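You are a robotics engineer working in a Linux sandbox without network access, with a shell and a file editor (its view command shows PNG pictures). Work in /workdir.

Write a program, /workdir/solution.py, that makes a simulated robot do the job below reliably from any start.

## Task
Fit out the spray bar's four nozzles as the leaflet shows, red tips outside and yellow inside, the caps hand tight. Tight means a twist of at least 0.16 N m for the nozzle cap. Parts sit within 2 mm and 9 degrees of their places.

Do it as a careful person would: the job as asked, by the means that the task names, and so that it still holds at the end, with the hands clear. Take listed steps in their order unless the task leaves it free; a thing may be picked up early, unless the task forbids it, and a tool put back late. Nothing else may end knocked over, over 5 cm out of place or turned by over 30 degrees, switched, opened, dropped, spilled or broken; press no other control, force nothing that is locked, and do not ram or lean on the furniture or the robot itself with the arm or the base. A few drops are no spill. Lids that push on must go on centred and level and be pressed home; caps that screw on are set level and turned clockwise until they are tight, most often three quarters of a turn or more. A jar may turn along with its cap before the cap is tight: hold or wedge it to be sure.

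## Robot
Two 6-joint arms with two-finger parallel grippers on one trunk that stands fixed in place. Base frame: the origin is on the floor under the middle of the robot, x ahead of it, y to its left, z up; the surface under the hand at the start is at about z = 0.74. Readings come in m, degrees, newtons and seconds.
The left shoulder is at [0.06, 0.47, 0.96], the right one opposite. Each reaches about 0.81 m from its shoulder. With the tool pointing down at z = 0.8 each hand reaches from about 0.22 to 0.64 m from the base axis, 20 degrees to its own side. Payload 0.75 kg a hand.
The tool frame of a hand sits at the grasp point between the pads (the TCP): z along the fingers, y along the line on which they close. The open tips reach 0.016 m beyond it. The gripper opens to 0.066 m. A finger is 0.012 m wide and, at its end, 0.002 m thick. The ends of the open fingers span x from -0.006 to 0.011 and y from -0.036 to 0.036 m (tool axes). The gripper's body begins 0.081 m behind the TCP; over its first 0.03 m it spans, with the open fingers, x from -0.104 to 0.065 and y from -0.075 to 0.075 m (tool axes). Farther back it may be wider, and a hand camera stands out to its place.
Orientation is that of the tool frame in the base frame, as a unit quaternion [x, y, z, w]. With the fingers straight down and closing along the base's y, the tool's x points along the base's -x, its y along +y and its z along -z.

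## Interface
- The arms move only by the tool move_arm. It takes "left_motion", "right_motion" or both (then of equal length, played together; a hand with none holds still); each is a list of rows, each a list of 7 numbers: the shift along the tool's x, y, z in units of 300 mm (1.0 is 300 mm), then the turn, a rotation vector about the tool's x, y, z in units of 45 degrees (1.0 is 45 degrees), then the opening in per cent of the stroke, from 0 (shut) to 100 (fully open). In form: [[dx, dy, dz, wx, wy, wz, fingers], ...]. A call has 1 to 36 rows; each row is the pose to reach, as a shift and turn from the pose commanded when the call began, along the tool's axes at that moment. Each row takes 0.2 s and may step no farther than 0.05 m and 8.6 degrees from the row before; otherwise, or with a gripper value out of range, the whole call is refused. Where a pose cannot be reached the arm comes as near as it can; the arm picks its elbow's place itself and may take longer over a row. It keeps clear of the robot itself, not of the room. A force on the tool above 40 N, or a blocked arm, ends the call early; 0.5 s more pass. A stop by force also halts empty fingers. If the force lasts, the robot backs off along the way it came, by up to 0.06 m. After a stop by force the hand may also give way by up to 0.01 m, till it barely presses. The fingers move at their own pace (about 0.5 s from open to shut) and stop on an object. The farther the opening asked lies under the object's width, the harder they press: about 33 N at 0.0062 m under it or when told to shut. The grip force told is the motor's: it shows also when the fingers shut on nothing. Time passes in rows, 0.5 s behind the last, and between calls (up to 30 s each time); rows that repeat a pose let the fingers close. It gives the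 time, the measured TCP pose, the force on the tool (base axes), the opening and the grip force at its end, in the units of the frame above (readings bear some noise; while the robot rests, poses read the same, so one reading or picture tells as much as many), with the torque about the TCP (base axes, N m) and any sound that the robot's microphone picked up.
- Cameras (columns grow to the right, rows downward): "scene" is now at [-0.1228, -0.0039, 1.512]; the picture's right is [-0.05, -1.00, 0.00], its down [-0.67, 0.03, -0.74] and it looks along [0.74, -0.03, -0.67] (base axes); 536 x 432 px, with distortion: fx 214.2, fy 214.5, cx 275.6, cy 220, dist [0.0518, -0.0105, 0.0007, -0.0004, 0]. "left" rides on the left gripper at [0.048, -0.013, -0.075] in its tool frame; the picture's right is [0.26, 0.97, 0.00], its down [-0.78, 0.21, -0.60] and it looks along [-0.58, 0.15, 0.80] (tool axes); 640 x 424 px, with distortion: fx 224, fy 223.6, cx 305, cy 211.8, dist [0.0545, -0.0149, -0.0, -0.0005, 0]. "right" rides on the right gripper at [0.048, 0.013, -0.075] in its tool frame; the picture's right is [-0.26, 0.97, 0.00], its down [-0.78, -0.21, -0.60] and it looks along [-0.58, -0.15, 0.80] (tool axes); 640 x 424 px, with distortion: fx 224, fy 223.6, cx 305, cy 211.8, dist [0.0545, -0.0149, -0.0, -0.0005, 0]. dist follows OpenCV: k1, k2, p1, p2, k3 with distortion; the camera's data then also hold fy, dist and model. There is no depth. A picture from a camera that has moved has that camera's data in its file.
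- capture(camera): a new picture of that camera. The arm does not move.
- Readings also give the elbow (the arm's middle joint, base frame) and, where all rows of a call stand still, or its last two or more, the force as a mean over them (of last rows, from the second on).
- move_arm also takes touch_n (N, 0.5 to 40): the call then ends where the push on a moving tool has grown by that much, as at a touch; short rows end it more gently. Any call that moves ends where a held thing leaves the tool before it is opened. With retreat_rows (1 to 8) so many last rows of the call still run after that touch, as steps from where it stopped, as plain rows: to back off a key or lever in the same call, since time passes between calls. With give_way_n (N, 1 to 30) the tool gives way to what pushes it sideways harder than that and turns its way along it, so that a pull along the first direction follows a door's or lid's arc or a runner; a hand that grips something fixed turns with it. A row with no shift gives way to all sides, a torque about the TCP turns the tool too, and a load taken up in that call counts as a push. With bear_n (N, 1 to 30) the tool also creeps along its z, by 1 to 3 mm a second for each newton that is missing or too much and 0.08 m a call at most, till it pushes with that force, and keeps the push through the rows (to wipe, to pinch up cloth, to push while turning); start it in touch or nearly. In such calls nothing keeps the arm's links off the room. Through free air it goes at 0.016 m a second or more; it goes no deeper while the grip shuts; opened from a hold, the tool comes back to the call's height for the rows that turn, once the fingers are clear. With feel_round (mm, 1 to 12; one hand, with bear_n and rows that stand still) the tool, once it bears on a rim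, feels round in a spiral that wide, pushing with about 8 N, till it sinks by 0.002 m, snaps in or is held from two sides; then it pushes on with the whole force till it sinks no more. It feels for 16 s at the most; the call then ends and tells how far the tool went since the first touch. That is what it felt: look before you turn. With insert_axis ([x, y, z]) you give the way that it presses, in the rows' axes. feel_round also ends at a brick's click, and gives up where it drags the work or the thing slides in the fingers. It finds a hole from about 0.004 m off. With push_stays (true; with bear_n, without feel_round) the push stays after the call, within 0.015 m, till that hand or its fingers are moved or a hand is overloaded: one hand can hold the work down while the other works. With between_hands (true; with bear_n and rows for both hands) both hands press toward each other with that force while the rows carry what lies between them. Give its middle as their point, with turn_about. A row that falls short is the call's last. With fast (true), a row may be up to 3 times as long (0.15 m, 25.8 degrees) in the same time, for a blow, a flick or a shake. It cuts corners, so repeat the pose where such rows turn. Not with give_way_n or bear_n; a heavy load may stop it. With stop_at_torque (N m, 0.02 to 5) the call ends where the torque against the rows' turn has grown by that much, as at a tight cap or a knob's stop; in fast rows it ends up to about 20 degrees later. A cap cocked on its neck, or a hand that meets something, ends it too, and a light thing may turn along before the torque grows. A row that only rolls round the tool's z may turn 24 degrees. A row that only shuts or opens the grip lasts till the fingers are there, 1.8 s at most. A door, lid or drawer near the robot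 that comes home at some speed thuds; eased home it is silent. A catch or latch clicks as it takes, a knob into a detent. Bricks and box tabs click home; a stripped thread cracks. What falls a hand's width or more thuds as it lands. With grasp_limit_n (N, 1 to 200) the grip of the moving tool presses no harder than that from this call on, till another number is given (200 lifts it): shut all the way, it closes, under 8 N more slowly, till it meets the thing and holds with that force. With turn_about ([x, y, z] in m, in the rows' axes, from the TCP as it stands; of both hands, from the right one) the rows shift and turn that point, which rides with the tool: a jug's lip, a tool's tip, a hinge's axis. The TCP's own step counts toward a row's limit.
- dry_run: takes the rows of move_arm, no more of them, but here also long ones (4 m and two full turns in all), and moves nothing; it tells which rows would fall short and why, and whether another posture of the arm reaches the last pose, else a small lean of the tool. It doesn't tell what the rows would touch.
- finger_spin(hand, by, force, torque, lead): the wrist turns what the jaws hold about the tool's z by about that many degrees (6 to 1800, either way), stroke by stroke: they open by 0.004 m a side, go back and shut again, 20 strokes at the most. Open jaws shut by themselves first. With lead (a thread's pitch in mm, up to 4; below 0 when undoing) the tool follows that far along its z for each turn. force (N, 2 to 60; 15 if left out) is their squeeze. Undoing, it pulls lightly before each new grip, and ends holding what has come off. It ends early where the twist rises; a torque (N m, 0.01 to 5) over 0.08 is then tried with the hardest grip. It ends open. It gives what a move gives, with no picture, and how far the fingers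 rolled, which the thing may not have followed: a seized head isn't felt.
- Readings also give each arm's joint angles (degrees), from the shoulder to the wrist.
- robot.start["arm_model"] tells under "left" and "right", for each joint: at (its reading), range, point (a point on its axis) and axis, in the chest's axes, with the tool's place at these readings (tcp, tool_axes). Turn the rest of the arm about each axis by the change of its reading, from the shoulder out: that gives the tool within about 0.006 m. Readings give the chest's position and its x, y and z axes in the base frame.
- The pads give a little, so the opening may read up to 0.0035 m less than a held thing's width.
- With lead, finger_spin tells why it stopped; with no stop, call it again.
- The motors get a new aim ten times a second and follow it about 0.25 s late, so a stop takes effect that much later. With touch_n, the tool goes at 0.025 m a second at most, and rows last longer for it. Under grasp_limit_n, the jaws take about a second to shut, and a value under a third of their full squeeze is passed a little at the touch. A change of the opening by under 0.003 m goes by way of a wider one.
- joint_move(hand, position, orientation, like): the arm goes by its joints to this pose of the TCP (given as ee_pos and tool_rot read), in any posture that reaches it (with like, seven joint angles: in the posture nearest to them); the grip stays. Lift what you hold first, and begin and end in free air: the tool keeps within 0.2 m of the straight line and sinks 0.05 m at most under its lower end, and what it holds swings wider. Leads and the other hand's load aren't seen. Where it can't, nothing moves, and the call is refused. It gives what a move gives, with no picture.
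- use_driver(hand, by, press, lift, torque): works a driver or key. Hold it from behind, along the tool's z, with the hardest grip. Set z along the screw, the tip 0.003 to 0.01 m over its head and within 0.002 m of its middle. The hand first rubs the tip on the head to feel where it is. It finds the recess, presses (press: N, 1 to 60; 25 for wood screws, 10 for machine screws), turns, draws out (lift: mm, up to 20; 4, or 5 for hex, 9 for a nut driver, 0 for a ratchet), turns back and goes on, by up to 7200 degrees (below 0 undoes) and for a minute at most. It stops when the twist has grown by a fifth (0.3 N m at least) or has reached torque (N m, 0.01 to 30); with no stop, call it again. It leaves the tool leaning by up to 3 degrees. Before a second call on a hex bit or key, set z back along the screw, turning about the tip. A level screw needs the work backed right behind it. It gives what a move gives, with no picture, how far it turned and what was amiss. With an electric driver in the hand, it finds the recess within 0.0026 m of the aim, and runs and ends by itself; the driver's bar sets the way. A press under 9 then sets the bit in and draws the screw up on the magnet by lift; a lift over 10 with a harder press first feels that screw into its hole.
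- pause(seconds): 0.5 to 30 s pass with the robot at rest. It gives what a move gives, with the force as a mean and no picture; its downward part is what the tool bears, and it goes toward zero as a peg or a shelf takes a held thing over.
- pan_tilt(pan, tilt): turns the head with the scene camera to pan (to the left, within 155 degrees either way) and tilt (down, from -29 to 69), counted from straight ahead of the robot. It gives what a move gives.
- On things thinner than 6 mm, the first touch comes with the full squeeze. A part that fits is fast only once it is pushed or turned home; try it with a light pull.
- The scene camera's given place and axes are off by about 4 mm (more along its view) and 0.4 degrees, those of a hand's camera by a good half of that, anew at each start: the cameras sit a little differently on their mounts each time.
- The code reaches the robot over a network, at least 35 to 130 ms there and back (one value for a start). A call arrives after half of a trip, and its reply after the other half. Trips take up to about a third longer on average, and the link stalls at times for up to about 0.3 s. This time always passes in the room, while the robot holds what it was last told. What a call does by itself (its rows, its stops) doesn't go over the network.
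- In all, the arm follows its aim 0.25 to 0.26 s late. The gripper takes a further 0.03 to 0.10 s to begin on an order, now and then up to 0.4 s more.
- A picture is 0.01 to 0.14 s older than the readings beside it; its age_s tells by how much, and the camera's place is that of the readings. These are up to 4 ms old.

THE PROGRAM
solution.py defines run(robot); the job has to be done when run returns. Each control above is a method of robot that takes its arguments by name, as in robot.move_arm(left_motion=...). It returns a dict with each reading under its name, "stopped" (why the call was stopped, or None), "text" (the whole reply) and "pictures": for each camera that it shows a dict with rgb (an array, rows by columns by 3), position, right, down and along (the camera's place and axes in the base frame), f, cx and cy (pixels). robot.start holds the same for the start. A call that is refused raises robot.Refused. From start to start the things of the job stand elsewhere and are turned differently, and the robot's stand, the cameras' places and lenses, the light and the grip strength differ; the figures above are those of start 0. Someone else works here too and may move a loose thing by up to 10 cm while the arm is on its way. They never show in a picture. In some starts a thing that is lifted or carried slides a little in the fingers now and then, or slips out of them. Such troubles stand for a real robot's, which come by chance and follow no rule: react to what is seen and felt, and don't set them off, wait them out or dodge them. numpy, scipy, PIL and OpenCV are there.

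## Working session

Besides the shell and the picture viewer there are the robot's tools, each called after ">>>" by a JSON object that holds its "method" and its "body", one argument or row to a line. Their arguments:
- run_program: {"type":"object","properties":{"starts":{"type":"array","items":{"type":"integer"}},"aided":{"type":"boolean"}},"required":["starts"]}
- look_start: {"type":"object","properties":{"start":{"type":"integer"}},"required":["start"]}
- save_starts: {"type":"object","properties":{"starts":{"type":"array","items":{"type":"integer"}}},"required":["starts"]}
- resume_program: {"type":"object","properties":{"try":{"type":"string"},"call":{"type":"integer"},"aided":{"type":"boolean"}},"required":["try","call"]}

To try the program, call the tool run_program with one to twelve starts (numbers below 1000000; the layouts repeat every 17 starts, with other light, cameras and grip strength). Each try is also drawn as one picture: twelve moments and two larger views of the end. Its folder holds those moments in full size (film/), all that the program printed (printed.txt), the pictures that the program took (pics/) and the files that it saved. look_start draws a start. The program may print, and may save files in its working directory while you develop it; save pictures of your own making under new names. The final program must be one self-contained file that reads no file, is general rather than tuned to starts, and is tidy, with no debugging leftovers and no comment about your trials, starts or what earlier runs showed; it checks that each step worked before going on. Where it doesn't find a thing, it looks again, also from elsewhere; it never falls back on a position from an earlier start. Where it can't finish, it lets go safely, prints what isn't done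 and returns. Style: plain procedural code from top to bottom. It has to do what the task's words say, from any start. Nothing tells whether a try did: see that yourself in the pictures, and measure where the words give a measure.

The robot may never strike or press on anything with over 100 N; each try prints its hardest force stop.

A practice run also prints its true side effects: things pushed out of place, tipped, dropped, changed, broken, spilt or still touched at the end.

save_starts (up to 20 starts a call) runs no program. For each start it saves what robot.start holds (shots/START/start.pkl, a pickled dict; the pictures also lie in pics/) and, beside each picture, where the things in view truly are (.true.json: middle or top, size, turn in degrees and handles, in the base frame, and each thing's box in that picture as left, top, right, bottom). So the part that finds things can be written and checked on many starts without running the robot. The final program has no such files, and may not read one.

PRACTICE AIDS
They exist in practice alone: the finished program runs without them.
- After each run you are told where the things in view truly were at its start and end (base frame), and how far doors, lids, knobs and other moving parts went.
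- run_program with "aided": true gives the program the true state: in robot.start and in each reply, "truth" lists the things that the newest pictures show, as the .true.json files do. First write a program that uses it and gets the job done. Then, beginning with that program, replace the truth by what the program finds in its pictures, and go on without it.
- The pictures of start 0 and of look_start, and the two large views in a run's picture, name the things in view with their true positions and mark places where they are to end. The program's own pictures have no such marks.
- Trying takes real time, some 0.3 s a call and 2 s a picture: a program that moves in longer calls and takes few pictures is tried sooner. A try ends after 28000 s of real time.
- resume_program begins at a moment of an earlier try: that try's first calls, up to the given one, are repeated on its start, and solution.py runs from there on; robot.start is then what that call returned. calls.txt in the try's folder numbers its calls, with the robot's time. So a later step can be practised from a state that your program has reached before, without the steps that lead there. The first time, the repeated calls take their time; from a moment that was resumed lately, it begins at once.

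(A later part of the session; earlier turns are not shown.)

>>> {"method": "run_program", "body": {
  "starts": [306,307,308,309,310,311,312,314,316,321,322,301],
  "aided": true
}}

```text
start 306: the program ran to its end; ended at 2419 s after 1168 calls; force stops 0; side effects: none; picture: runs/041_start306/film.png
truly, at the start (base frame, m): nozzle strainer middle [0.416, 0.444, 0.752], turned -18.0 degrees; swirl core middle [0.458, 0.193, 0.758], turned 150.0 degrees; red spray tip middle [0.397, -0.113, 0.761], turned -97.0 degrees; swirl core middle [0.49, 0.435, 0.747], turned -2.0 degrees; yellow spray tip middle [0.297, -0.193, 0.748], turned 110.0 degrees; nozzle strainer middle [0.329, 0.267, 0.766], turned -161.0 degrees; swirl core middle [0.494, 0.381, 0.758], turned 179.0 degrees; yellow spray tip middle [0.325, -0.128, 0.761], turned -101.0 degrees; nozzle strainer middle [0.285, 0.319, 0.752], turned 78.0 degrees; swirl core middle [0.289, 0.234, 0.744], turned 106.0 degrees; red spray tip middle [0.49, 0.13, 0.761], turned 161.0 degrees; nozzle cap middle [0.494, -0.171, 0.763], turned 151.0 degrees; nozzle cap middle [0.374, 0.235, 0.763], turned 128.0 degrees; nozzle cap middle [0.494, -0.106, 0.763], turned 25.0 degrees; nozzle cap middle [0.356, -0.239, 0.749], turned 157.0 degrees; blue spray tip middle [0.44, 0.05, 0.761], turned -90.0 degrees
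truly, at the end (base frame, m): yellow spray tip middle [0.53, 0.065, 0.811], turned -120.0 degrees; nozzle cap middle [0.53, 0.065, 0.803], turned -130.0 degrees; nozzle cap middle [0.53, 0.245, 0.803], turned -50.0 degrees; nozzle cap middle [0.53, 0.155, 0.803], turned -61.0 degrees; nozzle cap middle [0.53, -0.025, 0.803], turned 50.0 degrees; service kit box left front ear middle [0.376, -0.48, 0.741], turned to -0.0 degrees (shut 90.0, open 0.0); service kit box wall top middle [0.351, -0.6, 0.741], turned to -0.0 degrees (shut 90.0, open 0.0); service kit box inner wall middle [0.325, -0.6, 0.741], turned to -0.0 degrees (shut 90.0, open 0.0); spark plug packet middle [0.43, -0.375, 0.75], turned -6.0 degrees; service kit box left side middle [0.463, -0.48, 0.741], turned to 0.0 degrees (shut 90.0, open 0.0); service kit box front wall middle [0.378, -0.6, 0.741], turned to -0.0 degrees (shut 90.0, open 0.0); service kit box middle [0.463, -0.6, 0.741], turned -90.0 degrees; service kit box left back ear middle [0.548, -0.48, 0.741], turned to 0.0 degrees (shut 90.0, open 0.0); fuel filter packet middle [0.55, -0.375, 0.75], turned -85.0 degrees; service kit box back wall middle [0.549, -0.6, 0.741], turned to -0.0 degrees (shut 90.0, open 0.0); service kit box right front ear middle [0.376, -0.72, 0.741], turned to -0.0 degrees (shut 90.0, open 0.0)
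truly, parts that move: service kit box left front ear turns from 90 (shut) to 0 (open) degrees: -0 at the start, -0 to -0 on the way, -0 at the end; service kit box inner wall turns from 90 (shut) to 0 (open) degrees: -0 at the start, -0 to -0 on the way, -0 at the end; service kit box wall top turns from 90 (shut) to 0 (open) degrees: -0 at the start, -0 to -0 on the way, -0 at the end; service kit box front wall turns from 90 (shut) to 0 (open) degrees: -0 at the start, -0 to -0 on the way, -0 at the end; service kit box left side turns from 90 (shut) to 0 (open) degrees: 0 at the start, 0 to 0 on the way, 0 at the end; service kit box left back ear turns from 90 (shut) to 0 (open) degrees: 0 at the start, 0 to 0 on the way, 0 at the end; service kit box left lid wing turns from 90 (shut) to 0 (open) degrees: 0 at the start, 0 to 0 on the way, 0 at the end; service kit box back wall turns from 90 (shut) to 0 (open) degrees: -0 at the start, -0 to -0 on the way, -0 at the end
Trouble at nozzle 1: the robot reports: stopped in row 4 (left hand): the held thing left the tool; the commanded pose is now the measured one.
Trouble at nozzle 2: the fingers missed a core.
Trouble at nozzle 2: the fingers missed a core.
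All four nozzles are fitted out, and their caps are tight.

start 307: the program ran to its end; ended at 2580 s after 1206 calls; force stops 0; side effects: none; picture: runs/041_start307/film.png
truly, at the start (base frame, m): nozzle strainer middle [0.434, -0.001, 0.766], turned 14.0 degrees; swirl core middle [0.366, -0.222, 0.758], turned -47.0 degrees; red spray tip middle [0.34, -0.02, 0.761], turned -149.0 degrees; nozzle strainer middle [0.31, 0.162, 0.766], turned 49.0 degrees; swirl core middle [0.414, 0.238, 0.758], turned -151.0 degrees; yellow spray tip middle [0.324, -0.344, 0.761], turned -37.0 degrees; nozzle strainer middle [0.365, 0.049, 0.766], turned -90.0 degrees; swirl core middle [0.445, -0.152, 0.758], turned 135.0 degrees; yellow spray tip middle [0.483, 0.076, 0.761], turned 2.0 degrees; nozzle strainer middle [0.479, 0.015, 0.766], turned -99.0 degrees; swirl core middle [0.314, 0.021, 0.758], turned 7.0 degrees; red spray tip middle [0.398, -0.276, 0.761], turned -86.0 degrees; nozzle cap middle [0.386, -0.059, 0.763], turned 132.0 degrees; nozzle cap middle [0.377, -0.131, 0.763], turned 100.0 degrees; nozzle cap middle [0.507, -0.382, 0.749], turned 143.0 degrees; nozzle cap middle [0.294, -0.14, 0.757], turned 40.0 degrees
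truly, at the end (base frame, m): yellow spray tip middle [0.53, 0.004, 0.811], turned -57.0 degrees; nozzle cap middle [0.53, 0.095, 0.803], turned 150.0 degrees; nozzle cap middle [0.53, 0.005, 0.803], turned -154.0 degrees; nozzle cap middle [0.53, -0.175, 0.803], turned 30.0 degrees; nozzle cap middle [0.53, -0.085, 0.803], turned 18.0 degrees; spark plug packet middle [0.43, -0.525, 0.75], turned -6.0 degrees; service kit box left front ear middle [0.376, -0.63, 0.741], turned to -0.0 degrees (shut 90.0, open 0.0); service kit box left side middle [0.463, -0.63, 0.741], turned to 0.0 degrees (shut 90.0, open 0.0); blue spray tip middle [0.44, -0.284, 0.761], turned -90.0 degrees; fuel filter packet middle [0.55, -0.525, 0.75], turned -85.0 degrees; service kit box left back ear middle [0.548, -0.63, 0.741], turned to 0.0 degrees (shut 90.0, open 0.0); service kit box wall top middle [0.351, -0.75, 0.741], turned to -0.0 degrees (shut 90.0, open 0.0); service kit box inner wall middle [0.325, -0.75, 0.741], turned to -0.0 degrees (shut 90.0, open 0.0); service kit box front wall middle [0.378, -0.75, 0.741], turned to -0.0 degrees (shut 90.0, open 0.0); service kit box middle [0.463, -0.75, 0.741], turned -90.0 degrees; service kit box left lid wing middle [0.631, -0.641, 0.741], turned to 0.0 degrees (shut 90.0, open 0.0)
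truly, parts that move: service kit box left front ear turns from 90 (shut) to 0 (open) degrees: -0 at the start, -0 to -0 on the way, -0 at the end; service kit box left side turns from 90 (shut) to 0 (open) degrees: 0 at the start, 0 to 0 on the way, 0 at the end; service kit box left back ear turns from 90 (shut) to 0 (open) degrees: 0 at the start, 0 to 0 on the way, 0 at the end; service kit box wall top turns from 90 (shut) to 0 (open) degrees: -0 at the start, -0 to -0 on the way, -0 at the end; service kit box inner wall turns from 90 (shut) to 0 (open) degrees: -0 at the start, -0 to -0 on the way, -0 at the end; service kit box left lid wing turns from 90 (shut) to 0 (open) degrees: 0 at the start, 0 to 0 on the way, 0 at the end; service kit box front wall turns from 90 (shut) to 0 (open) degrees: -0 at the start, -0 to -0 on the way, -0 at the end; service kit box back wall turns from 90 (shut) to 0 (open) degrees: -0 at the start, -0 to -0 on the way, -0 at the end
Trouble at nozzle 2: a strainer is not where it was.
Trouble at nozzle 2: the robot reports: stopped in row 4 (left hand): the held thing left the tool; the commanded pose is now the measured one.
Trouble at nozzle 3: the robot reports: stopped in row 4 (right hand): the held thing left the tool; the commanded pose is now the measured one.
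Trouble at nozzle 4: the robot reports: stopped in row 4 (right hand): the held thing left the tool; the commanded pose is now the measured one.
Trouble at nozzle 4: the robot reports: stopped in row 4 (right hand): the held thing left the tool; the commanded pose is now the measured one.
All four nozzles are fitted out, and their caps are tight.

start 308: the program ran to its end; ended at 2079 s after 1011 calls; force stops 0; side effects: none; picture: runs/041_start308/film.png
truly, at the start (base frame, m): nozzle strainer middle [0.386, 0.069, 0.766], turned -115.0 degrees; swirl core middle [0.445, 0.143, 0.758], turned -147.0 degrees; red spray tip middle [0.485, 0.185, 0.761], turned -174.0 degrees; nozzle strainer middle [0.334, 0.21, 0.752], turned -7.0 degrees; swirl core middle [0.525, 0.249, 0.758], turned 103.0 degrees; yellow spray tip middle [0.485, -0.135, 0.761], turned 21.0 degrees; nozzle strainer middle [0.395, 0.338, 0.752], turned 166.0 degrees; swirl core middle [0.371, 0.176, 0.758], turned -99.0 degrees; yellow spray tip middle [0.395, 0.021, 0.761], turned 105.0 degrees; nozzle strainer middle [0.472, 0.286, 0.766], turned 47.0 degrees; red spray tip middle [0.333, -0.308, 0.747], turned 45.0 degrees; nozzle cap middle [0.546, -0.333, 0.749], turned -96.0 degrees; nozzle cap middle [0.534, -0.108, 0.763], turned 104.0 degrees; nozzle cap middle [0.49, -0.358, 0.749], turned 54.0 degrees; nozzle cap middle [0.545, -0.244, 0.763], turned 168.0 degrees; blue spray tip middle [0.49, -0.05, 0.761], turned -90.0 degrees
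truly, at the end (base frame, m): red spray tip middle [0.58, 0.145, 0.811], turned -95.0 degrees; yellow spray tip middle [0.581, 0.056, 0.811], turned 61.0 degrees; nozzle cap middle [0.58, -0.035, 0.803], turned -114.0 degrees; nozzle cap middle [0.58, 0.145, 0.803], turned -162.0 degrees; nozzle cap middle [0.58, -0.125, 0.803], turned -144.0 degrees; nozzle cap middle [0.58, 0.055, 0.803], turned 110.0 degrees; spark plug packet middle [0.48, -0.475, 0.75], turned -6.0 degrees; service kit box left front ear middle [0.426, -0.58, 0.741], turned to -0.0 degrees (shut 90.0, open 0.0); service kit box left side middle [0.514, -0.58, 0.741], turned to 0.0 degrees (shut 90.0, open 0.0); service kit box inner wall middle [0.375, -0.7, 0.741], turned to -0.0 degrees (shut 90.0, open 0.0); service kit box wall top middle [0.401, -0.7, 0.741], turned to -0.0 degrees (shut 90.0, open 0.0); service kit box front wall middle [0.428, -0.7, 0.741], turned to -0.0 degrees (shut 90.0, open 0.0); fuel filter packet middle [0.6, -0.475, 0.75], turned -85.0 degrees; blue spray tip middle [0.49, -0.234, 0.761], turned -90.0 degrees; service kit box left back ear middle [0.598, -0.58, 0.741], turned to 0.0 degrees (shut 90.0, open 0.0); service kit box middle [0.514, -0.7, 0.741], turned -90.0 degrees
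truly, parts that move: service kit box left front ear turns from 90 (shut) to 0 (open) degrees: -0 at the start, -0 to -0 on the way, -0 at the end; service kit box left side turns from 90 (shut) to 0 (open) degrees: 0 at the start, 0 to 0 on the way, 0 at the end; service kit box inner wall turns from 90 (shut) to 0 (open) degrees: -0 at the start, -0 to -0 on the way, -0 at the end; service kit box wall top turns from 90 (shut) to 0 (open) degrees: -0 at the start, -0 to -0 on the way, -0 at the end; service kit box front wall turns from 90 (shut) to 0 (open) degrees: -0 at the start, -0 to -0 on the way, -0 at the end; service kit box left back ear turns from 90 (shut) to 0 (open) degrees: 0 at the start, 0 to 0 on the way, 0 at the end; service kit box left lid wing turns from 90 (shut) to 0 (open) degrees: 0 at the start, 0 to 0 on the way, 0 at the end; service kit box back wall turns from 90 (shut) to 0 (open) degrees: -0 at the start, -0 to -0 on the way, -0 at the end
Trouble at nozzle 4: the robot reports: stopped in row 4 (right hand): the held thing left the tool; the commanded pose is now the measured one.
All four nozzles are fitted out, and their caps are tight.

start 309: the program ran to its end; ended at 2399 s after 1075 calls; force stops 0; side effects: none; picture: runs/041_start309/film.png
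truly, at the start (base frame, m): nozzle strainer middle [0.453, 0.103, 0.766], turned -117.0 degrees; swirl core middle [0.423, 0.233, 0.758], turned -99.0 degrees; red spray tip middle [0.487, -0.018, 0.761], turned 52.0 degrees; swirl core middle [0.542, 0.082, 0.758], turned 36.0 degrees; yellow spray tip middle [0.528, -0.171, 0.761], turned 46.0 degrees; nozzle strainer middle [0.389, -0.021, 0.766], turned 21.0 degrees; swirl core middle [0.436, 0.047, 0.758], turned -103.0 degrees; yellow spray tip middle [0.475, 0.026, 0.761], turned -167.0 degrees; swirl core middle [0.529, 0.281, 0.758], turned 97.0 degrees; red spray tip middle [0.346, -0.223, 0.748], turned 107.0 degrees; nozzle cap middle [0.405, -0.36, 0.749], turned -107.0 degrees; nozzle cap middle [0.465, -0.326, 0.749], turned -9.0 degrees; nozzle cap middle [0.51, -0.117, 0.763], turned 22.0 degrees; nozzle cap middle [0.549, -0.359, 0.749], turned 138.0 degrees; spray bar board middle [0.505, 0.01, 0.752], turned -90.0 degrees; blue spray tip middle [0.49, -0.234, 0.761], turned -90.0 degrees
truly, at the end (base frame, m): red spray tip middle [0.58, 0.145, 0.811], turned 29.0 degrees; yellow spray tip middle [0.58, 0.056, 0.811], turned 146.0 degrees; nozzle cap middle [0.58, -0.125, 0.803], turned -39.0 degrees; nozzle cap middle [0.58, 0.055, 0.803], turned 92.0 degrees; nozzle cap middle [0.581, 0.145, 0.803], turned 101.0 degrees; nozzle cap middle [0.58, -0.035, 0.803], turned -170.0 degrees; spark plug packet middle [0.48, -0.475, 0.75], turned -6.0 degrees; service kit box left front ear middle [0.426, -0.58, 0.741], turned to -0.0 degrees (shut 90.0, open 0.0); service kit box left side middle [0.513, -0.58, 0.741], turned to 0.0 degrees (shut 90.0, open 0.0); service kit box inner wall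 middle [0.375, -0.7, 0.741], turned to -0.0 degrees (shut 90.0, open 0.0); service kit box wall top middle [0.401, -0.7, 0.741], turned to -0.0 degrees (shut 90.0, open 0.0); service kit box front wall middle [0.428, -0.7, 0.741], turned to -0.0 degrees (shut 90.0, open 0.0); fuel filter packet middle [0.6, -0.475, 0.75], turned -85.0 degrees; blue spray tip middle [0.49, -0.234, 0.761], turned -90.0 degrees; service kit box left back ear middle [0.598, -0.58, 0.741], turned to 0.0 degrees (shut 90.0, open 0.0); service kit box middle [0.513, -0.7, 0.741], turned -90.0 degrees
truly, parts that move: service kit box left front ear turns from 90 (shut) to 0 (open) degrees: -0 at the start, -0 to -0 on the way, -0 at the end; service kit box left side turns from 90 (shut) to 0 (open) degrees: 0 at the start, 0 to 0 on the way, 0 at the end; service kit box inner wall turns from 90 (shut) to 0 (open) degrees: -0 at the start, -0 to -0 on the way, -0 at the end; service kit box wall top turns from 90 (shut) to 0 (open) degrees: -0 at the start, -0 to -0 on the way, -0 at the end; service kit box left back ear turns from 90 (shut) to 0 (open) degrees: 0 at the start, 0 to 0 on the way, 0 at the end; service kit box front wall turns from 90 (shut) to 0 (open) degrees: -0 at the start, -0 to -0 on the way, -0 at the end; service kit box left lid wing turns from 90 (shut) to 0 (open) degrees: 0 at the start, 0 to 0 on the way, 0 at the end; service kit box back wall turns from 90 (shut) to 0 (open) degrees: -0 at the start, -0 to -0 on the way, -0 at the end
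Trouble at nozzle 1: the robot reports: stopped in row 4 (left hand): the held thing left the tool; the commanded pose is now the measured one.
Trouble at nozzle 2: a strainer is not where it was.
All four nozzles are fitted out, and their caps are tight.

start 310: the program ran to its end; ended at 2256 s after 1071 calls; force stops 0; side effects: none; picture: runs/041_start310/film.png
truly, at the start (base frame, m): nozzle strainer middle [0.306, -0.089, 0.766], turned -142.0 degrees; swirl core middle [0.345, 0.064, 0.758], turned 93.0 degrees; red spray tip middle [0.431, -0.32, 0.748], turned -47.0 degrees; nozzle strainer middle [0.481, 0.364, 0.766], turned -127.0 degrees; yellow spray tip middle [0.421, -0.031, 0.761], turned -51.0 degrees; nozzle strainer middle [0.481, -0.067, 0.766], turned -111.0 degrees; swirl core middle [0.346, 0.406, 0.744], turned -118.0 degrees; yellow spray tip middle [0.323, 0.109, 0.761], turned -95.0 degrees; nozzle strainer middle [0.272, 0.227, 0.746], turned 84.0 degrees; swirl core middle [0.322, 0.322, 0.758], turned -109.0 degrees; red spray tip middle [0.483, -0.291, 0.748], turned 23.0 degrees; nozzle cap middle [0.35, -0.279, 0.756], turned 157.0 degrees; nozzle cap middle [0.417, 0.118, 0.763], turned -95.0 degrees; nozzle cap middle [0.343, 0.004, 0.763], turned -3.0 degrees; nozzle cap middle [0.392, -0.175, 0.763], turned -56.0 degrees; blue spray tip middle [0.44, -0.184, 0.761], turned -90.0 degrees
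truly, at the end (base frame, m): red spray tip middle [0.529, -0.076, 0.811], turned 179.0 degrees; yellow spray tip middle [0.53, 0.015, 0.811], turned 1.0 degrees; yellow spray tip middle [0.53, 0.105, 0.811], turned 58.0 degrees; red spray tip middle [0.53, 0.195, 0.811], turned 29.0 degrees; nozzle cap middle [0.53, -0.075, 0.803], turned -174.0 degrees; nozzle cap middle [0.53, 0.195, 0.803], turned 80.0 degrees; nozzle cap middle [0.53, 0.105, 0.803], turned 60.0 degrees; nozzle cap middle [0.53, 0.015, 0.803], turned 96.0 degrees; service kit box left front ear middle [0.376, -0.53, 0.741], turned to -0.0 degrees (shut 90.0, open 0.0); spark plug packet middle [0.43, -0.425, 0.75], turned -6.0 degrees; service kit box left side middle [0.463, -0.53, 0.741], turned to 0.0 degrees (shut 90.0, open 0.0); service kit box inner wall middle [0.325, -0.65, 0.741], turned to -0.0 degrees (shut 90.0, open 0.0); service kit box wall top middle [0.351, -0.65, 0.741], turned to -0.0 degrees (shut 90.0, open 0.0); service kit box front wall middle [0.378, -0.65, 0.741], turned to -0.0 degrees (shut 90.0, open 0.0); service kit box middle [0.463, -0.65, 0.741], turned -90.0 degrees; fuel filter packet middle [0.55, -0.425, 0.75], turned -85.0 degrees
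truly, parts that move: service kit box left front ear turns from 90 (shut) to 0 (open) degrees: -0 at the start, -0 to -0 on the way, -0 at the end; service kit box left side turns from 90 (shut) to 0 (open) degrees: 0 at the start, 0 to 0 on the way, 0 at the end; service kit box inner wall turns from 90 (shut) to 0 (open) degrees: -0 at the start, -0 to -0 on the way, -0 at the end; service kit box left back ear turns from 90 (shut) to 0 (open) degrees: 0 at the start, 0 to 0 on the way, 0 at the end; service kit box wall top turns from 90 (shut) to 0 (open) degrees: -0 at the start, -0 to -0 on the way, -0 at the end; service kit box front wall turns from 90 (shut) to 0 (open) degrees: -0 at the start, -0 to -0 on the way, -0 at the end; service kit box left lid wing turns from 90 (shut) to 0 (open) degrees: 0 at the start, 0 to 0 on the way, 0 at the end
Trouble at nozzle 1: the robot reports: stopped in row 4 (left hand): the held thing left the tool; the commanded pose is now the measured one.
Trouble at nozzle 2: the robot reports: stopped in row 4 (left hand): the held thing left the tool; the commanded pose is now the measured one.
All four nozzles are fitted out, and their caps are tight.

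start 311: the program ran to its end; ended at 2060 s after 967 calls; force stops 0; side effects: none; picture: runs/041_start311/film.png
truly, at the start (base frame, m): nozzle strainer middle [0.579, 0.273, 0.766], turned -114.0 degrees; swirl core middle [0.544, -0.199, 0.758], turned 69.0 degrees; nozzle strainer middle [0.538, 0.021, 0.766], turned -24.0 degrees; swirl core middle [0.478, -0.181, 0.758], turned 17.0 degrees; yellow spray tip middle [0.542, -0.302, 0.761], turned -5.0 degrees; nozzle strainer middle [0.521, 0.318, 0.766], turned -140.0 degrees; swirl core middle [0.371, 0.178, 0.758], turned -43.0 degrees; yellow spray tip middle [0.415, -0.308, 0.761], turned 70.0 degrees; nozzle strainer middle [0.335, 0.121, 0.752], turned -95.0 degrees; swirl core middle [0.347, 0.089, 0.747], turned 30.0 degrees; red spray tip middle [0.41, 0.02, 0.761], turned 7.0 degrees; nozzle cap middle [0.398, 0.082, 0.763], turned 120.0 degrees; nozzle cap middle [0.51, 0.179, 0.763], turned 157.0 degrees; nozzle cap middle [0.332, -0.253, 0.755], turned -83.0 degrees; nozzle cap middle [0.468, -0.344, 0.749], turned 36.0 degrees; blue spray tip middle [0.49, -0.05, 0.761], turned -90.0 degrees
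truly, at the end (base frame, m): red spray tip middle [0.58, 0.145, 0.811], turned -95.0 degrees; yellow spray tip middle [0.58, 0.055, 0.811], turned 109.0 degrees; yellow spray tip middle [0.58, -0.035, 0.811], turned -151.0 degrees; red spray tip middle [0.58, -0.125, 0.811], turned 31.0 degrees; nozzle cap middle [0.58, 0.055, 0.803], turned -171.0 degrees; nozzle cap middle [0.58, 0.145, 0.803], turned -144.0 degrees; nozzle cap middle [0.58, -0.035, 0.803], turned -102.0 degrees; nozzle cap middle [0.58, -0.125, 0.803], turned 96.0 degrees; spark plug packet middle [0.48, -0.475, 0.75], turned -6.0 degrees; service kit box left front ear middle [0.426, -0.58, 0.741], turned to -0.0 degrees (shut 90.0, open 0.0); service kit box left side middle [0.513, -0.58, 0.741], turned to 0.0 degrees (shut 90.0, open 0.0); service kit box inner wall middle [0.375, -0.7, 0.741], turned to -0.0 degrees (shut 90.0, open 0.0); service kit box wall top middle [0.401, -0.7, 0.741], turned to -0.0 degrees (shut 90.0, open 0.0); service kit box front wall middle [0.428, -0.7, 0.741], turned to -0.0 degrees (shut 90.0, open 0.0); fuel filter packet middle [0.6, -0.475, 0.75], turned -85.0 degrees; blue spray tip middle [0.49, -0.234, 0.761], turned -90.0 degrees
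truly, parts that move: service kit box left front ear turns from 90 (shut) to 0 (open) degrees: -0 at the start, -0 to -0 on the way, -0 at the end; service kit box left side turns from 90 (shut) to 0 (open) degrees: 0 at the start, 0 to 0 on the way, 0 at the end; service kit box left back ear turns from 90 (shut) to 0 (open) degrees: 0 at the start, 0 to 0 on the way, 0 at the end; service kit box front wall turns from 90 (shut) to 0 (open) degrees: -0 at the start, -0 to -0 on the way, -0 at the end; service kit box inner wall turns from 90 (shut) to 0 (open) degrees: -0 at the start, -0 to -0 on the way, -0 at the end; service kit box wall top turns from 90 (shut) to 0 (open) degrees: -0 at the start, -0 to -0 on the way, -0 at the end; service kit box left lid wing turns from 90 (shut) to 0 (open) degrees: 0 at the start, 0 to 0 on the way, 0 at the end
Trouble at nozzle 3: the robot reports: stopped in row 3 (right hand): the held thing left the tool; the commanded pose is now the measured one.
All four nozzles are fitted out, and their caps are tight.

start 312: the program ran to its end; ended at 2190 s after 990 calls; force stops 0; side effects: none; picture: runs/041_start312/film.png
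truly, at the start (base frame, m): nozzle strainer middle [0.357, 0.259, 0.766], turned 73.0 degrees; swirl core middle [0.297, -0.244, 0.747], turned 167.0 degrees; red spray tip middle [0.451, -0.428, 0.748], turned 94.0 degrees; nozzle strainer middle [0.46, 0.25, 0.766], turned 118.0 degrees; swirl core middle [0.408, 0.061, 0.758], turned 100.0 degrees; nozzle strainer middle [0.327, -0.116, 0.766], turned -88.0 degrees; swirl core middle [0.307, 0.186, 0.758], turned 178.0 degrees; yellow spray tip middle [0.408, -0.206, 0.761], turned -112.0 degrees; nozzle strainer middle [0.404, 0.22, 0.766], turned 111.0 degrees; swirl core middle [0.345, 0.048, 0.758], turned -97.0 degrees; red spray tip middle [0.29, -0.16, 0.748], turned 18.0 degrees; nozzle cap middle [0.288, -0.012, 0.755], turned -86.0 degrees; nozzle cap middle [0.379, -0.141, 0.763], turned -109.0 degrees; nozzle cap middle [0.35, -0.265, 0.763], turned -38.0 degrees; nozzle cap middle [0.42, -0.022, 0.763], turned 42.0 degrees; blue spray tip middle [0.44, -0.1, 0.761], turned -90.0 degrees
truly, at the end (base frame, m): red spray tip middle [0.53, -0.175, 0.811], turned -120.0 degrees; yellow spray tip middle [0.53, -0.085, 0.811], turned 120.0 degrees; yellow spray tip middle [0.53, 0.005, 0.811], turned -67.0 degrees; red spray tip middle [0.531, 0.095, 0.811], turned -111.0 degrees; nozzle cap middle [0.53, 0.095, 0.803], turned -137.0 degrees; nozzle cap middle [0.53, -0.085, 0.803], turned -96.0 degrees; nozzle cap middle [0.53, -0.175, 0.803], turned 165.0 degrees; nozzle cap middle [0.53, 0.005, 0.803], turned 57.0 degrees; spark plug packet middle [0.43, -0.525, 0.75], turned -6.0 degrees; service kit box left front ear middle [0.376, -0.63, 0.741], turned to -0.0 degrees (shut 90.0, open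 0.0); service kit box left side middle [0.463, -0.63, 0.741], turned to 0.0 degrees (shut 90.0, open 0.0); blue spray tip middle [0.44, -0.284, 0.761], turned -90.0 degrees; fuel filter packet middle [0.55, -0.525, 0.75], turned -85.0 degrees; service kit box left back ear middle [0.548, -0.63, 0.741], turned to 0.0 degrees (shut 90.0, open 0.0); service kit box inner wall middle [0.325, -0.75, 0.741], turned to -0.0 degrees (shut 90.0, open 0.0); service kit box wall top middle [0.351, -0.75, 0.741], turned to -0.0 degrees (shut 90.0, open 0.0)
truly, parts that move: service kit box left front ear turns from 90 (shut) to 0 (open) degrees: -0 at the start, -0 to -0 on the way, -0 at the end; service kit box left side turns from 90 (shut) to 0 (open) degrees: 0 at the start, 0 to 0 on the way, 0 at the end; service kit box left back ear turns from 90 (shut) to 0 (open) degrees: 0 at the start, 0 to 0 on the way, 0 at the end; service kit box left lid wing turns from 90 (shut) to 0 (open) degrees: 0 at the start, 0 to 0 on the way, 0 at the end; service kit box inner wall turns from 90 (shut) to 0 (open) degrees: -0 at the start, -0 to -0 on the way, -0 at the end; service kit box wall top turns from 90 (shut) to 0 (open) degrees: -0 at the start, -0 to -0 on the way, -0 at the end; service kit box front wall turns from 90 (shut) to 0 (open) degrees: -0 at the start, -0 to -0 on the way, -0 at the end
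Trouble at nozzle 2: the robot reports: stopped in row 3 (left hand): the held thing left the tool; the commanded pose is now the measured one.
All four nozzles are fitted out, and their caps are tight.

start 314: the program ran to its end; ended at 1943 s after 872 calls; force stops 0; side effects: none; picture: runs/041_start314/film.png
truly, at the start (base frame, m): nozzle strainer middle [0.407, 0.243, 0.766], turned -29.0 degrees; swirl core middle [0.293, 0.014, 0.744], turned -111.0 degrees; nozzle strainer middle [0.316, 0.193, 0.766], turned -152.0 degrees; swirl core middle [0.507, 0.139, 0.758], turned -91.0 degrees; yellow spray tip middle [0.393, -0.078, 0.761], turned -73.0 degrees; nozzle strainer middle [0.479, -0.163, 0.766], turned 103.0 degrees; swirl core middle [0.429, 0.072, 0.758], turned 39.0 degrees; yellow spray tip middle [0.288, -0.21, 0.748], turned -19.0 degrees; swirl core middle [0.505, 0.216, 0.758], turned 165.0 degrees; red spray tip middle [0.328, -0.237, 0.761], turned 33.0 degrees; nozzle cap middle [0.356, -0.398, 0.749], turned 41.0 degrees; nozzle cap middle [0.281, -0.093, 0.755], turned 87.0 degrees; nozzle cap middle [0.369, -0.033, 0.763], turned 143.0 degrees; nozzle cap middle [0.335, -0.316, 0.763], turned 178.0 degrees; blue spray tip middle [0.44, -0.1, 0.761], turned -90.0 degrees; blue spray tip middle [0.44, -0.284, 0.761], turned -90.0 degrees
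truly, at the end (base frame, m): yellow spray tip middle [0.531, 0.005, 0.811], turned -60.0 degrees; nozzle cap middle [0.53, -0.085, 0.803], turned -37.0 degrees; nozzle cap middle [0.53, -0.175, 0.803], turned -90.0 degrees; nozzle cap middle [0.53, 0.095, 0.803], turned -126.0 degrees; nozzle cap middle [0.53, 0.005, 0.803], turned -31.0 degrees; spark plug packet middle [0.43, -0.525, 0.75], turned -6.0 degrees; service kit box left front ear middle [0.376, -0.63, 0.741], turned to -0.0 degrees (shut 90.0, open 0.0); service kit box left side middle [0.464, -0.63, 0.741], turned to 0.0 degrees (shut 90.0, open 0.0); blue spray tip middle [0.44, -0.284, 0.761], turned -90.0 degrees; fuel filter packet middle [0.55, -0.525, 0.75], turned -85.0 degrees; service kit box left back ear middle [0.548, -0.63, 0.741], turned to 0.0 degrees (shut 90.0, open 0.0); service kit box inner wall middle [0.325, -0.75, 0.741], turned to -0.0 degrees (shut 90.0, open 0.0); service kit box wall top middle [0.351, -0.75, 0.741], turned to -0.0 degrees (shut 90.0, open 0.0); service kit box front wall middle [0.378, -0.75, 0.741], turned to -0.0 degrees (shut 90.0, open 0.0); service kit box middle [0.464, -0.75, 0.741], turned -90.0 degrees; service kit box left lid wing middle [0.632, -0.641, 0.741], turned to 0.0 degrees (shut 90.0, open 0.0)
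truly, parts that move: service kit box left front ear turns from 90 (shut) to 0 (open) degrees: -0 at the start, -0 to -0 on the way, -0 at the end; service kit box left side turns from 90 (shut) to 0 (open) degrees: 0 at the start, 0 to 0 on the way, 0 at the end; service kit box left back ear turns from 90 (shut) to 0 (open) degrees: 0 at the start, 0 to 0 on the way, 0 at the end; service kit box inner wall turns from 90 (shut) to 0 (open) degrees: -0 at the start, -0 to -0 on the way, -0 at the end; service kit box wall top turns from 90 (shut) to 0 (open) degrees: -0 at the start, -0 to -0 on the way, -0 at the end; service kit box left lid wing turns from 90 (shut) to 0 (open) degrees: 0 at the start, 0 to 0 on the way, 0 at the end; service kit box front wall turns from 90 (shut) to 0 (open) degrees: -0 at the start, -0 to -0 on the way, -0 at the end
All four nozzles are fitted out, and their caps are tight.

start 316: the program ran to its end; ended at 1937 s after 899 calls; force stops 0; side effects: none; picture: runs/041_start316/film.png
truly, at the start (base frame, m): nozzle strainer middle [0.467, 0.398, 0.746], turned 130.0 degrees; swirl core middle [0.412, 0.187, 0.758], turned 51.0 degrees; red spray tip middle [0.37, 0.095, 0.761], turned -121.0 degrees; nozzle strainer middle [0.34, 0.241, 0.766], turned -163.0 degrees; swirl core middle [0.478, -0.017, 0.758], turned 126.0 degrees; yellow spray tip middle [0.382, 0.015, 0.761], turned -47.0 degrees; nozzle strainer middle [0.316, 0.001, 0.766], turned -42.0 degrees; swirl core middle [0.507, 0.254, 0.758], turned 38.0 degrees; yellow spray tip middle [0.37, -0.175, 0.761], turned -46.0 degrees; nozzle strainer middle [0.277, 0.156, 0.746], turned -49.0 degrees; swirl core middle [0.489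, 0.149, 0.758], turned 161.0 degrees; red spray tip middle [0.468, -0.287, 0.748], turned -163.0 degrees; nozzle cap middle [0.318, -0.279, 0.749], turned -54.0 degrees; nozzle cap middle [0.405, -0.096, 0.763], turned -70.0 degrees; nozzle cap middle [0.294, 0.095, 0.757], turned -25.0 degrees; nozzle cap middle [0.308, -0.129, 0.763], turned -34.0 degrees
truly, at the end (base frame, m): yellow spray tip middle [0.53, 0.015, 0.811], turned 11.0 degrees; nozzle cap middle [0.53, -0.075, 0.803], turned 34.0 degrees; nozzle cap middle [0.53, 0.105, 0.803], turned -137.0 degrees; nozzle cap middle [0.53, 0.195, 0.803], turned 173.0 degrees; nozzle cap middle [0.53, 0.015, 0.803], turned 125.0 degrees; service kit box left front ear middle [0.376, -0.53, 0.741], turned to -0.0 degrees (shut 90.0, open 0.0); spark plug packet middle [0.43, -0.425, 0.75], turned -6.0 degrees; service kit box left side middle [0.463, -0.53, 0.741], turned to 0.0 degrees (shut 90.0, open 0.0); service kit box wall top middle [0.351, -0.65, 0.741], turned to -0.0 degrees (shut 90.0, open 0.0); service kit box inner wall middle [0.325, -0.65, 0.741], turned to -0.0 degrees (shut 90.0, open 0.0); service kit box front wall middle [0.378, -0.65, 0.741], turned to -0.0 degrees (shut 90.0, open 0.0); fuel filter packet middle [0.55, -0.425, 0.75], turned -85.0 degrees; service kit box middle [0.463, -0.65, 0.741], turned -90.0 degrees; service kit box left back ear middle [0.548, -0.53, 0.741], turned to 0.0 degrees (shut 90.0, open 0.0); service kit box back wall middle [0.549, -0.65, 0.741], turned to -0.0 degrees (shut 90.0, open 0.0); service kit box right front ear middle [0.376, -0.77, 0.741], turned to -0.0 degrees (shut 90.0, open 0.0)
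truly, parts that move: service kit box left front ear turns from 90 (shut) to 0 (open) degrees: -0 at the start, -0 to -0 on the way, -0 at the end; service kit box left side turns from 90 (shut) to 0 (open) degrees: 0 at the start, 0 to 0 on the way, 0 at the end; service kit box inner wall turns from 90 (shut) to 0 (open) degrees: -0 at the start, -0 to -0 on the way, -0 at the end; service kit box wall top turns from 90 (shut) to 0 (open) degrees: -0 at the start, -0 to -0 on the way, -0 at the end; service kit box front wall turns from 90 (shut) to 0 (open) degrees: -0 at the start, -0 to -0 on the way, -0 at the end; service kit box left back ear turns from 90 (shut) to 0 (open) degrees: 0 at the start, 0 to 0 on the way, 0 at the end; service kit box left lid wing turns from 90 (shut) to 0 (open) degrees: 0 at the start, 0 to 0 on the way, 0 at the end; service kit box back wall turns from 90 (shut) to 0 (open) degrees: -0 at the start, -0 to -0 on the way, -0 at the end
All four nozzles are fitted out, and their caps are tight.

start 321: the program ran to its end; ended at 1910 s after 916 calls; force stops 0; side effects: none; picture: runs/041_start321/film.png
truly, at the start (base frame, m): nozzle strainer middle [0.409, 0.276, 0.766], turned 98.0 degrees; swirl core middle [0.482, -0.086, 0.758], turned 171.0 degrees; red spray tip middle [0.423, 0.144, 0.761], turned -37.0 degrees; nozzle strainer middle [0.481, 0.298, 0.752], turned 120.0 degrees; swirl core middle [0.3, 0.034, 0.747], turned -87.0 degrees; yellow spray tip middle [0.286, -0.167, 0.748], turned 60.0 degrees; nozzle strainer middle [0.332, 0.254, 0.766], turned 92.0 degrees; swirl core middle [0.402, -0.135, 0.758], turned 51.0 degrees; yellow spray tip middle [0.325, 0.083, 0.761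], turned 83.0 degrees; nozzle strainer middle [0.45, 0.238, 0.766], turned 39.0 degrees; swirl core middle [0.378, 0.067, 0.758], turned -45.0 degrees; red spray tip middle [0.309, -0.113, 0.761], turned 9.0 degrees; nozzle cap middle [0.466, -0.039, 0.763], turned 177.0 degrees; nozzle cap middle [0.359, -0.221, 0.763], turned -23.0 degrees; nozzle cap middle [0.293, -0.24, 0.756], turned -110.0 degrees; nozzle cap middle [0.483, -0.41, 0.749], turned 89.0 degrees
truly, at the end (base frame, m): yellow spray tip middle [0.531, 0.005, 0.811], turned -154.0 degrees; nozzle cap middle [0.53, 0.095, 0.803], turned 132.0 degrees; nozzle cap middle [0.53, 0.005, 0.803], turned 23.0 degrees; nozzle cap middle [0.53, -0.085, 0.803], turned -136.0 degrees; nozzle cap middle [0.53, -0.175, 0.803], turned 38.0 degrees; spark plug packet middle [0.43, -0.525, 0.75], turned -6.0 degrees; service kit box left front ear middle [0.376, -0.63, 0.741], turned to -0.0 degrees (shut 90.0, open 0.0); service kit box left side middle [0.463, -0.63, 0.741], turned to 0.0 degrees (shut 90.0, open 0.0); blue spray tip middle [0.44, -0.284, 0.761], turned -90.0 degrees; fuel filter packet middle [0.55, -0.525, 0.75], turned -85.0 degrees; service kit box left back ear middle [0.548, -0.63, 0.741], turned to 0.0 degrees (shut 90.0, open 0.0); service kit box inner wall middle [0.325, -0.75, 0.741], turned to -0.0 degrees (shut 90.0, open 0.0); service kit box wall top middle [0.351, -0.75, 0.741], turned to -0.0 degrees (shut 90.0, open 0.0); service kit box front wall middle [0.378, -0.75, 0.741], turned to -0.0 degrees (shut 90.0, open 0.0); service kit box middle [0.463, -0.75, 0.741], turned -90.0 degrees; service kit box left lid wing middle [0.631, -0.641, 0.741], turned to 0.0 degrees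 (shut 90.0, open 0.0)
truly, parts that move: service kit box left front ear turns from 90 (shut) to 0 (open) degrees: -0 at the start, -0 to -0 on the way, -0 at the end; service kit box left side turns from 90 (shut) to 0 (open) degrees: 0 at the start, 0 to 0 on the way, 0 at the end; service kit box left back ear turns from 90 (shut) to 0 (open) degrees: 0 at the start, 0 to 0 on the way, 0 at the end; service kit box inner wall turns from 90 (shut) to 0 (open) degrees: -0 at the start, -0 to -0 on the way, -0 at the end; service kit box wall top turns from 90 (shut) to 0 (open) degrees: -0 at the start, -0 to -0 on the way, -0 at the end; service kit box front wall turns from 90 (shut) to 0 (open) degrees: -0 at the start, -0 to -0 on the way, -0 at the end; service kit box left lid wing turns from 90 (shut) to 0 (open) degrees: 0 at the start, 0 to 0 on the way, 0 at the end; service kit box back wall turns from 90 (shut) to 0 (open) degrees: -0 at the start, -0 to -0 on the way, -0 at the end
All four nozzles are fitted out, and their caps are tight.

start 322: the program ran to its end; ended at 2349 s after 1118 calls; force stops 0; side effects: none; picture: runs/041_start322/film.png
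truly, at the start (base frame, m): nozzle strainer middle [0.403, -0.222, 0.766], turned -172.0 degrees; swirl core middle [0.443, 0.003, 0.758], turned -54.0 degrees; red spray tip middle [0.562, -0.371, 0.748], turned -171.0 degrees; nozzle strainer middle [0.512, -0.009, 0.766], turned -2.0 degrees; swirl core middle [0.347, 0.079, 0.747], turned -29.0 degrees; yellow spray tip middle [0.441, -0.322, 0.761], turned -172.0 degrees; nozzle strainer middle [0.337, -0.045, 0.752], turned -52.0 degrees; swirl core middle [0.553, 0.245, 0.758], turned 14.0 degrees; yellow spray tip middle [0.525, 0.039, 0.761], turned 141.0 degrees; nozzle strainer middle [0.427, 0.206, 0.766], turned -132.0 degrees; swirl core middle [0.381, 0.263, 0.758], turned -18.0 degrees; red spray tip middle [0.588, -0.249, 0.761], turned 97.0 degrees; nozzle cap middle [0.471, -0.416, 0.749], turned 124.0 degrees; nozzle cap middle [0.466, 0.131, 0.763], turned -127.0 degrees; nozzle cap middle [0.394, 0.041, 0.763], turned 35.0 degrees; nozzle cap middle [0.472, -0.057, 0.763], turned -169.0 degrees
truly, at the end (base frame, m): yellow spray tip middle [0.58, 0.006, 0.811], turned 94.0 degrees; nozzle cap middle [0.58, -0.175, 0.803], turned 9.0 degrees; nozzle cap middle [0.58, 0.095, 0.803], turned -141.0 degrees; nozzle cap middle [0.58, 0.005, 0.803], turned -94.0 degrees; nozzle cap middle [0.58, -0.085, 0.803], turned -147.0 degrees; spark plug packet middle [0.48, -0.525, 0.75], turned -6.0 degrees; service kit box left front ear middle [0.426, -0.63, 0.741], turned to -0.0 degrees (shut 90.0, open 0.0); service kit box left side middle [0.514, -0.63, 0.741], turned to 0.0 degrees (shut 90.0, open 0.0); fuel filter packet middle [0.6, -0.525, 0.75], turned -85.0 degrees; service kit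 box inner wall middle [0.375, -0.75, 0.741], turned to -0.0 degrees (shut 90.0, open 0.0); service kit box wall top middle [0.401, -0.75, 0.741], turned to -0.0 degrees (shut 90.0, open 0.0); service kit box front wall middle [0.428, -0.75, 0.741], turned to -0.0 degrees (shut 90.0, open 0.0); service kit box left back ear middle [0.598, -0.63, 0.741], turned to 0.0 degrees (shut 90.0, open 0.0); service kit box middle [0.514, -0.75, 0.741], turned -90.0 degrees; service kit box back wall middle [0.599, -0.75, 0.741], turned to -0.0 degrees (shut 90.0, open 0.0); service kit box left lid wing middle [0.682, -0.64, 0.741], turned to 0.0 degrees (shut 90.0, open 0.0)
truly, parts that move: service kit box left front ear turns from 90 (shut) to 0 (open) degrees: -0 at the start, -0 to -0 on the way, -0 at the end; service kit box left side turns from 90 (shut) to 0 (open) degrees: 0 at the start, 0 to 0 on the way, 0 at the end; service kit box inner wall turns from 90 (shut) to 0 (open) degrees: -0 at the start, -0 to -0 on the way, -0 at the end; service kit box wall top turns from 90 (shut) to 0 (open) degrees: -0 at the start, -0 to -0 on the way, -0 at the end; service kit box left back ear turns from 90 (shut) to 0 (open) degrees: 0 at the start, 0 to 0 on the way, 0 at the end; service kit box left lid wing turns from 90 (shut) to 0 (open) degrees: 0 at the start, 0 to 0 on the way, 0 at the end; service kit box front wall turns from 90 (shut) to 0 (open) degrees: -0 at the start, -0 to -0 on the way, -0 at the end; service kit box back wall turns from 90 (shut) to 0 (open) degrees: -0 at the start, -0 to -0 on the way, -0 at the end
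Trouble at nozzle 3: the fingers missed a strainer.
Trouble at nozzle 4: the robot reports: stopped in row 4 (right hand): the held thing left the tool; the commanded pose is now the measured one.
Trouble at nozzle 1: the robot reports: stopped in row 4 (left hand): the held thing left the tool; the commanded pose is now the measured one.
All four nozzles are fitted out, and their caps are tight.

start 301: the program ran to its end; ended at 1691 s after 775 calls; force stops 0; side effects: none; picture: runs/041_start301/film.png
truly, at the start (base frame, m): nozzle strainer middle [0.433, 0.165, 0.766], turned 62.0 degrees; swirl core middle [0.261, -0.166, 0.758], turned 124.0 degrees; red spray tip middle [0.264, -0.364, 0.748], turned -162.0 degrees; nozzle strainer middle [0.425, -0.002, 0.766], turned -32.0 degrees; swirl core middle [0.379, 0.35, 0.744], turned 1.0 degrees; nozzle strainer middle [0.354, 0.311, 0.766], turned -93.0 degrees; swirl core middle [0.292, 0.044, 0.758], turned -137.0 degrees; yellow spray tip middle [0.338, -0.226, 0.761], turned -175.0 degrees; nozzle strainer middle [0.48, 0.257, 0.766], turned 116.0 degrees; swirl core middle [0.369, 0.15, 0.758], turned -96.0 degrees; red spray tip middle [0.428, 0.052, 0.761], turned 171.0 degrees; nozzle cap middle [0.292, -0.036, 0.763], turned 89.0 degrees; nozzle cap middle [0.271, -0.243, 0.763], turned 103.0 degrees; nozzle cap middle [0.328, -0.359, 0.749], turned 149.0 degrees; nozzle cap middle [0.322, -0.093, 0.763], turned 75.0 degrees; blue spray tip middle [0.39, -0.05, 0.761], turned -90.0 degrees
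truly, at the end (base frame, m): red spray tip middle [0.479, -0.124, 0.811], turned 148.0 degrees; yellow spray tip middle [0.48, -0.035, 0.811], turned -178.0 degrees; yellow spray tip middle [0.481, 0.056, 0.811], turned 1.0 degrees; red spray tip middle [0.48, 0.145, 0.811], turned 121.0 degrees; nozzle cap middle [0.48, 0.145, 0.803], turned 79.0 degrees; nozzle cap middle [0.48, -0.035, 0.803], turned -94.0 degrees; nozzle cap middle [0.48, -0.125, 0.803], turned 59.0 degrees; nozzle cap middle [0.48, 0.055, 0.803], turned 123.0 degrees; spark plug packet middle [0.38, -0.475, 0.75], turned -6.0 degrees; service kit box left front ear middle [0.326, -0.58, 0.741], turned to -0.0 degrees (shut 90.0, open 0.0); service kit box left side middle [0.413, -0.58, 0.741], turned to 0.0 degrees (shut 90.0, open 0.0); fuel filter packet middle [0.5, -0.475, 0.75], turned -85.0 degrees; service kit box left back ear middle [0.498, -0.58, 0.741], turned to 0.0 degrees (shut 90.0, open 0.0); service kit box front wall middle [0.328, -0.7, 0.741], turned to -0.0 degrees (shut 90.0, open 0.0); service kit box wall top middle [0.301, -0.7, 0.741], turned to -0.0 degrees (shut 90.0, open 0.0); service kit box inner wall middle [0.275, -0.7, 0.741], turned to -0.0 degrees (shut 90.0, open 0.0)
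truly, parts that move: service kit box left front ear turns from 90 (shut) to 0 (open) degrees: -0 at the start, -0 to -0 on the way, -0 at the end; service kit box left side turns from 90 (shut) to 0 (open) degrees: 0 at the start, 0 to 0 on the way, 0 at the end; service kit box left back ear turns from 90 (shut) to 0 (open) degrees: 0 at the start, 0 to 0 on the way, 0 at the end; service kit box front wall turns from 90 (shut) to 0 (open) degrees: -0 at the start, -0 to -0 on the way, -0 at the end; service kit box wall top turns from 90 (shut) to 0 (open) degrees: -0 at the start, -0 to -0 on the way, -0 at the end; service kit box inner wall turns from 90 (shut) to 0 (open) degrees: -0 at the start, -0 to -0 on the way, -0 at the end; service kit box left lid wing turns from 90 (shut) to 0 (open) degrees: 0 at the start, 0 to 0 on the way, 0 at the end
All four nozzles are fitted out, and their caps are tight.
```

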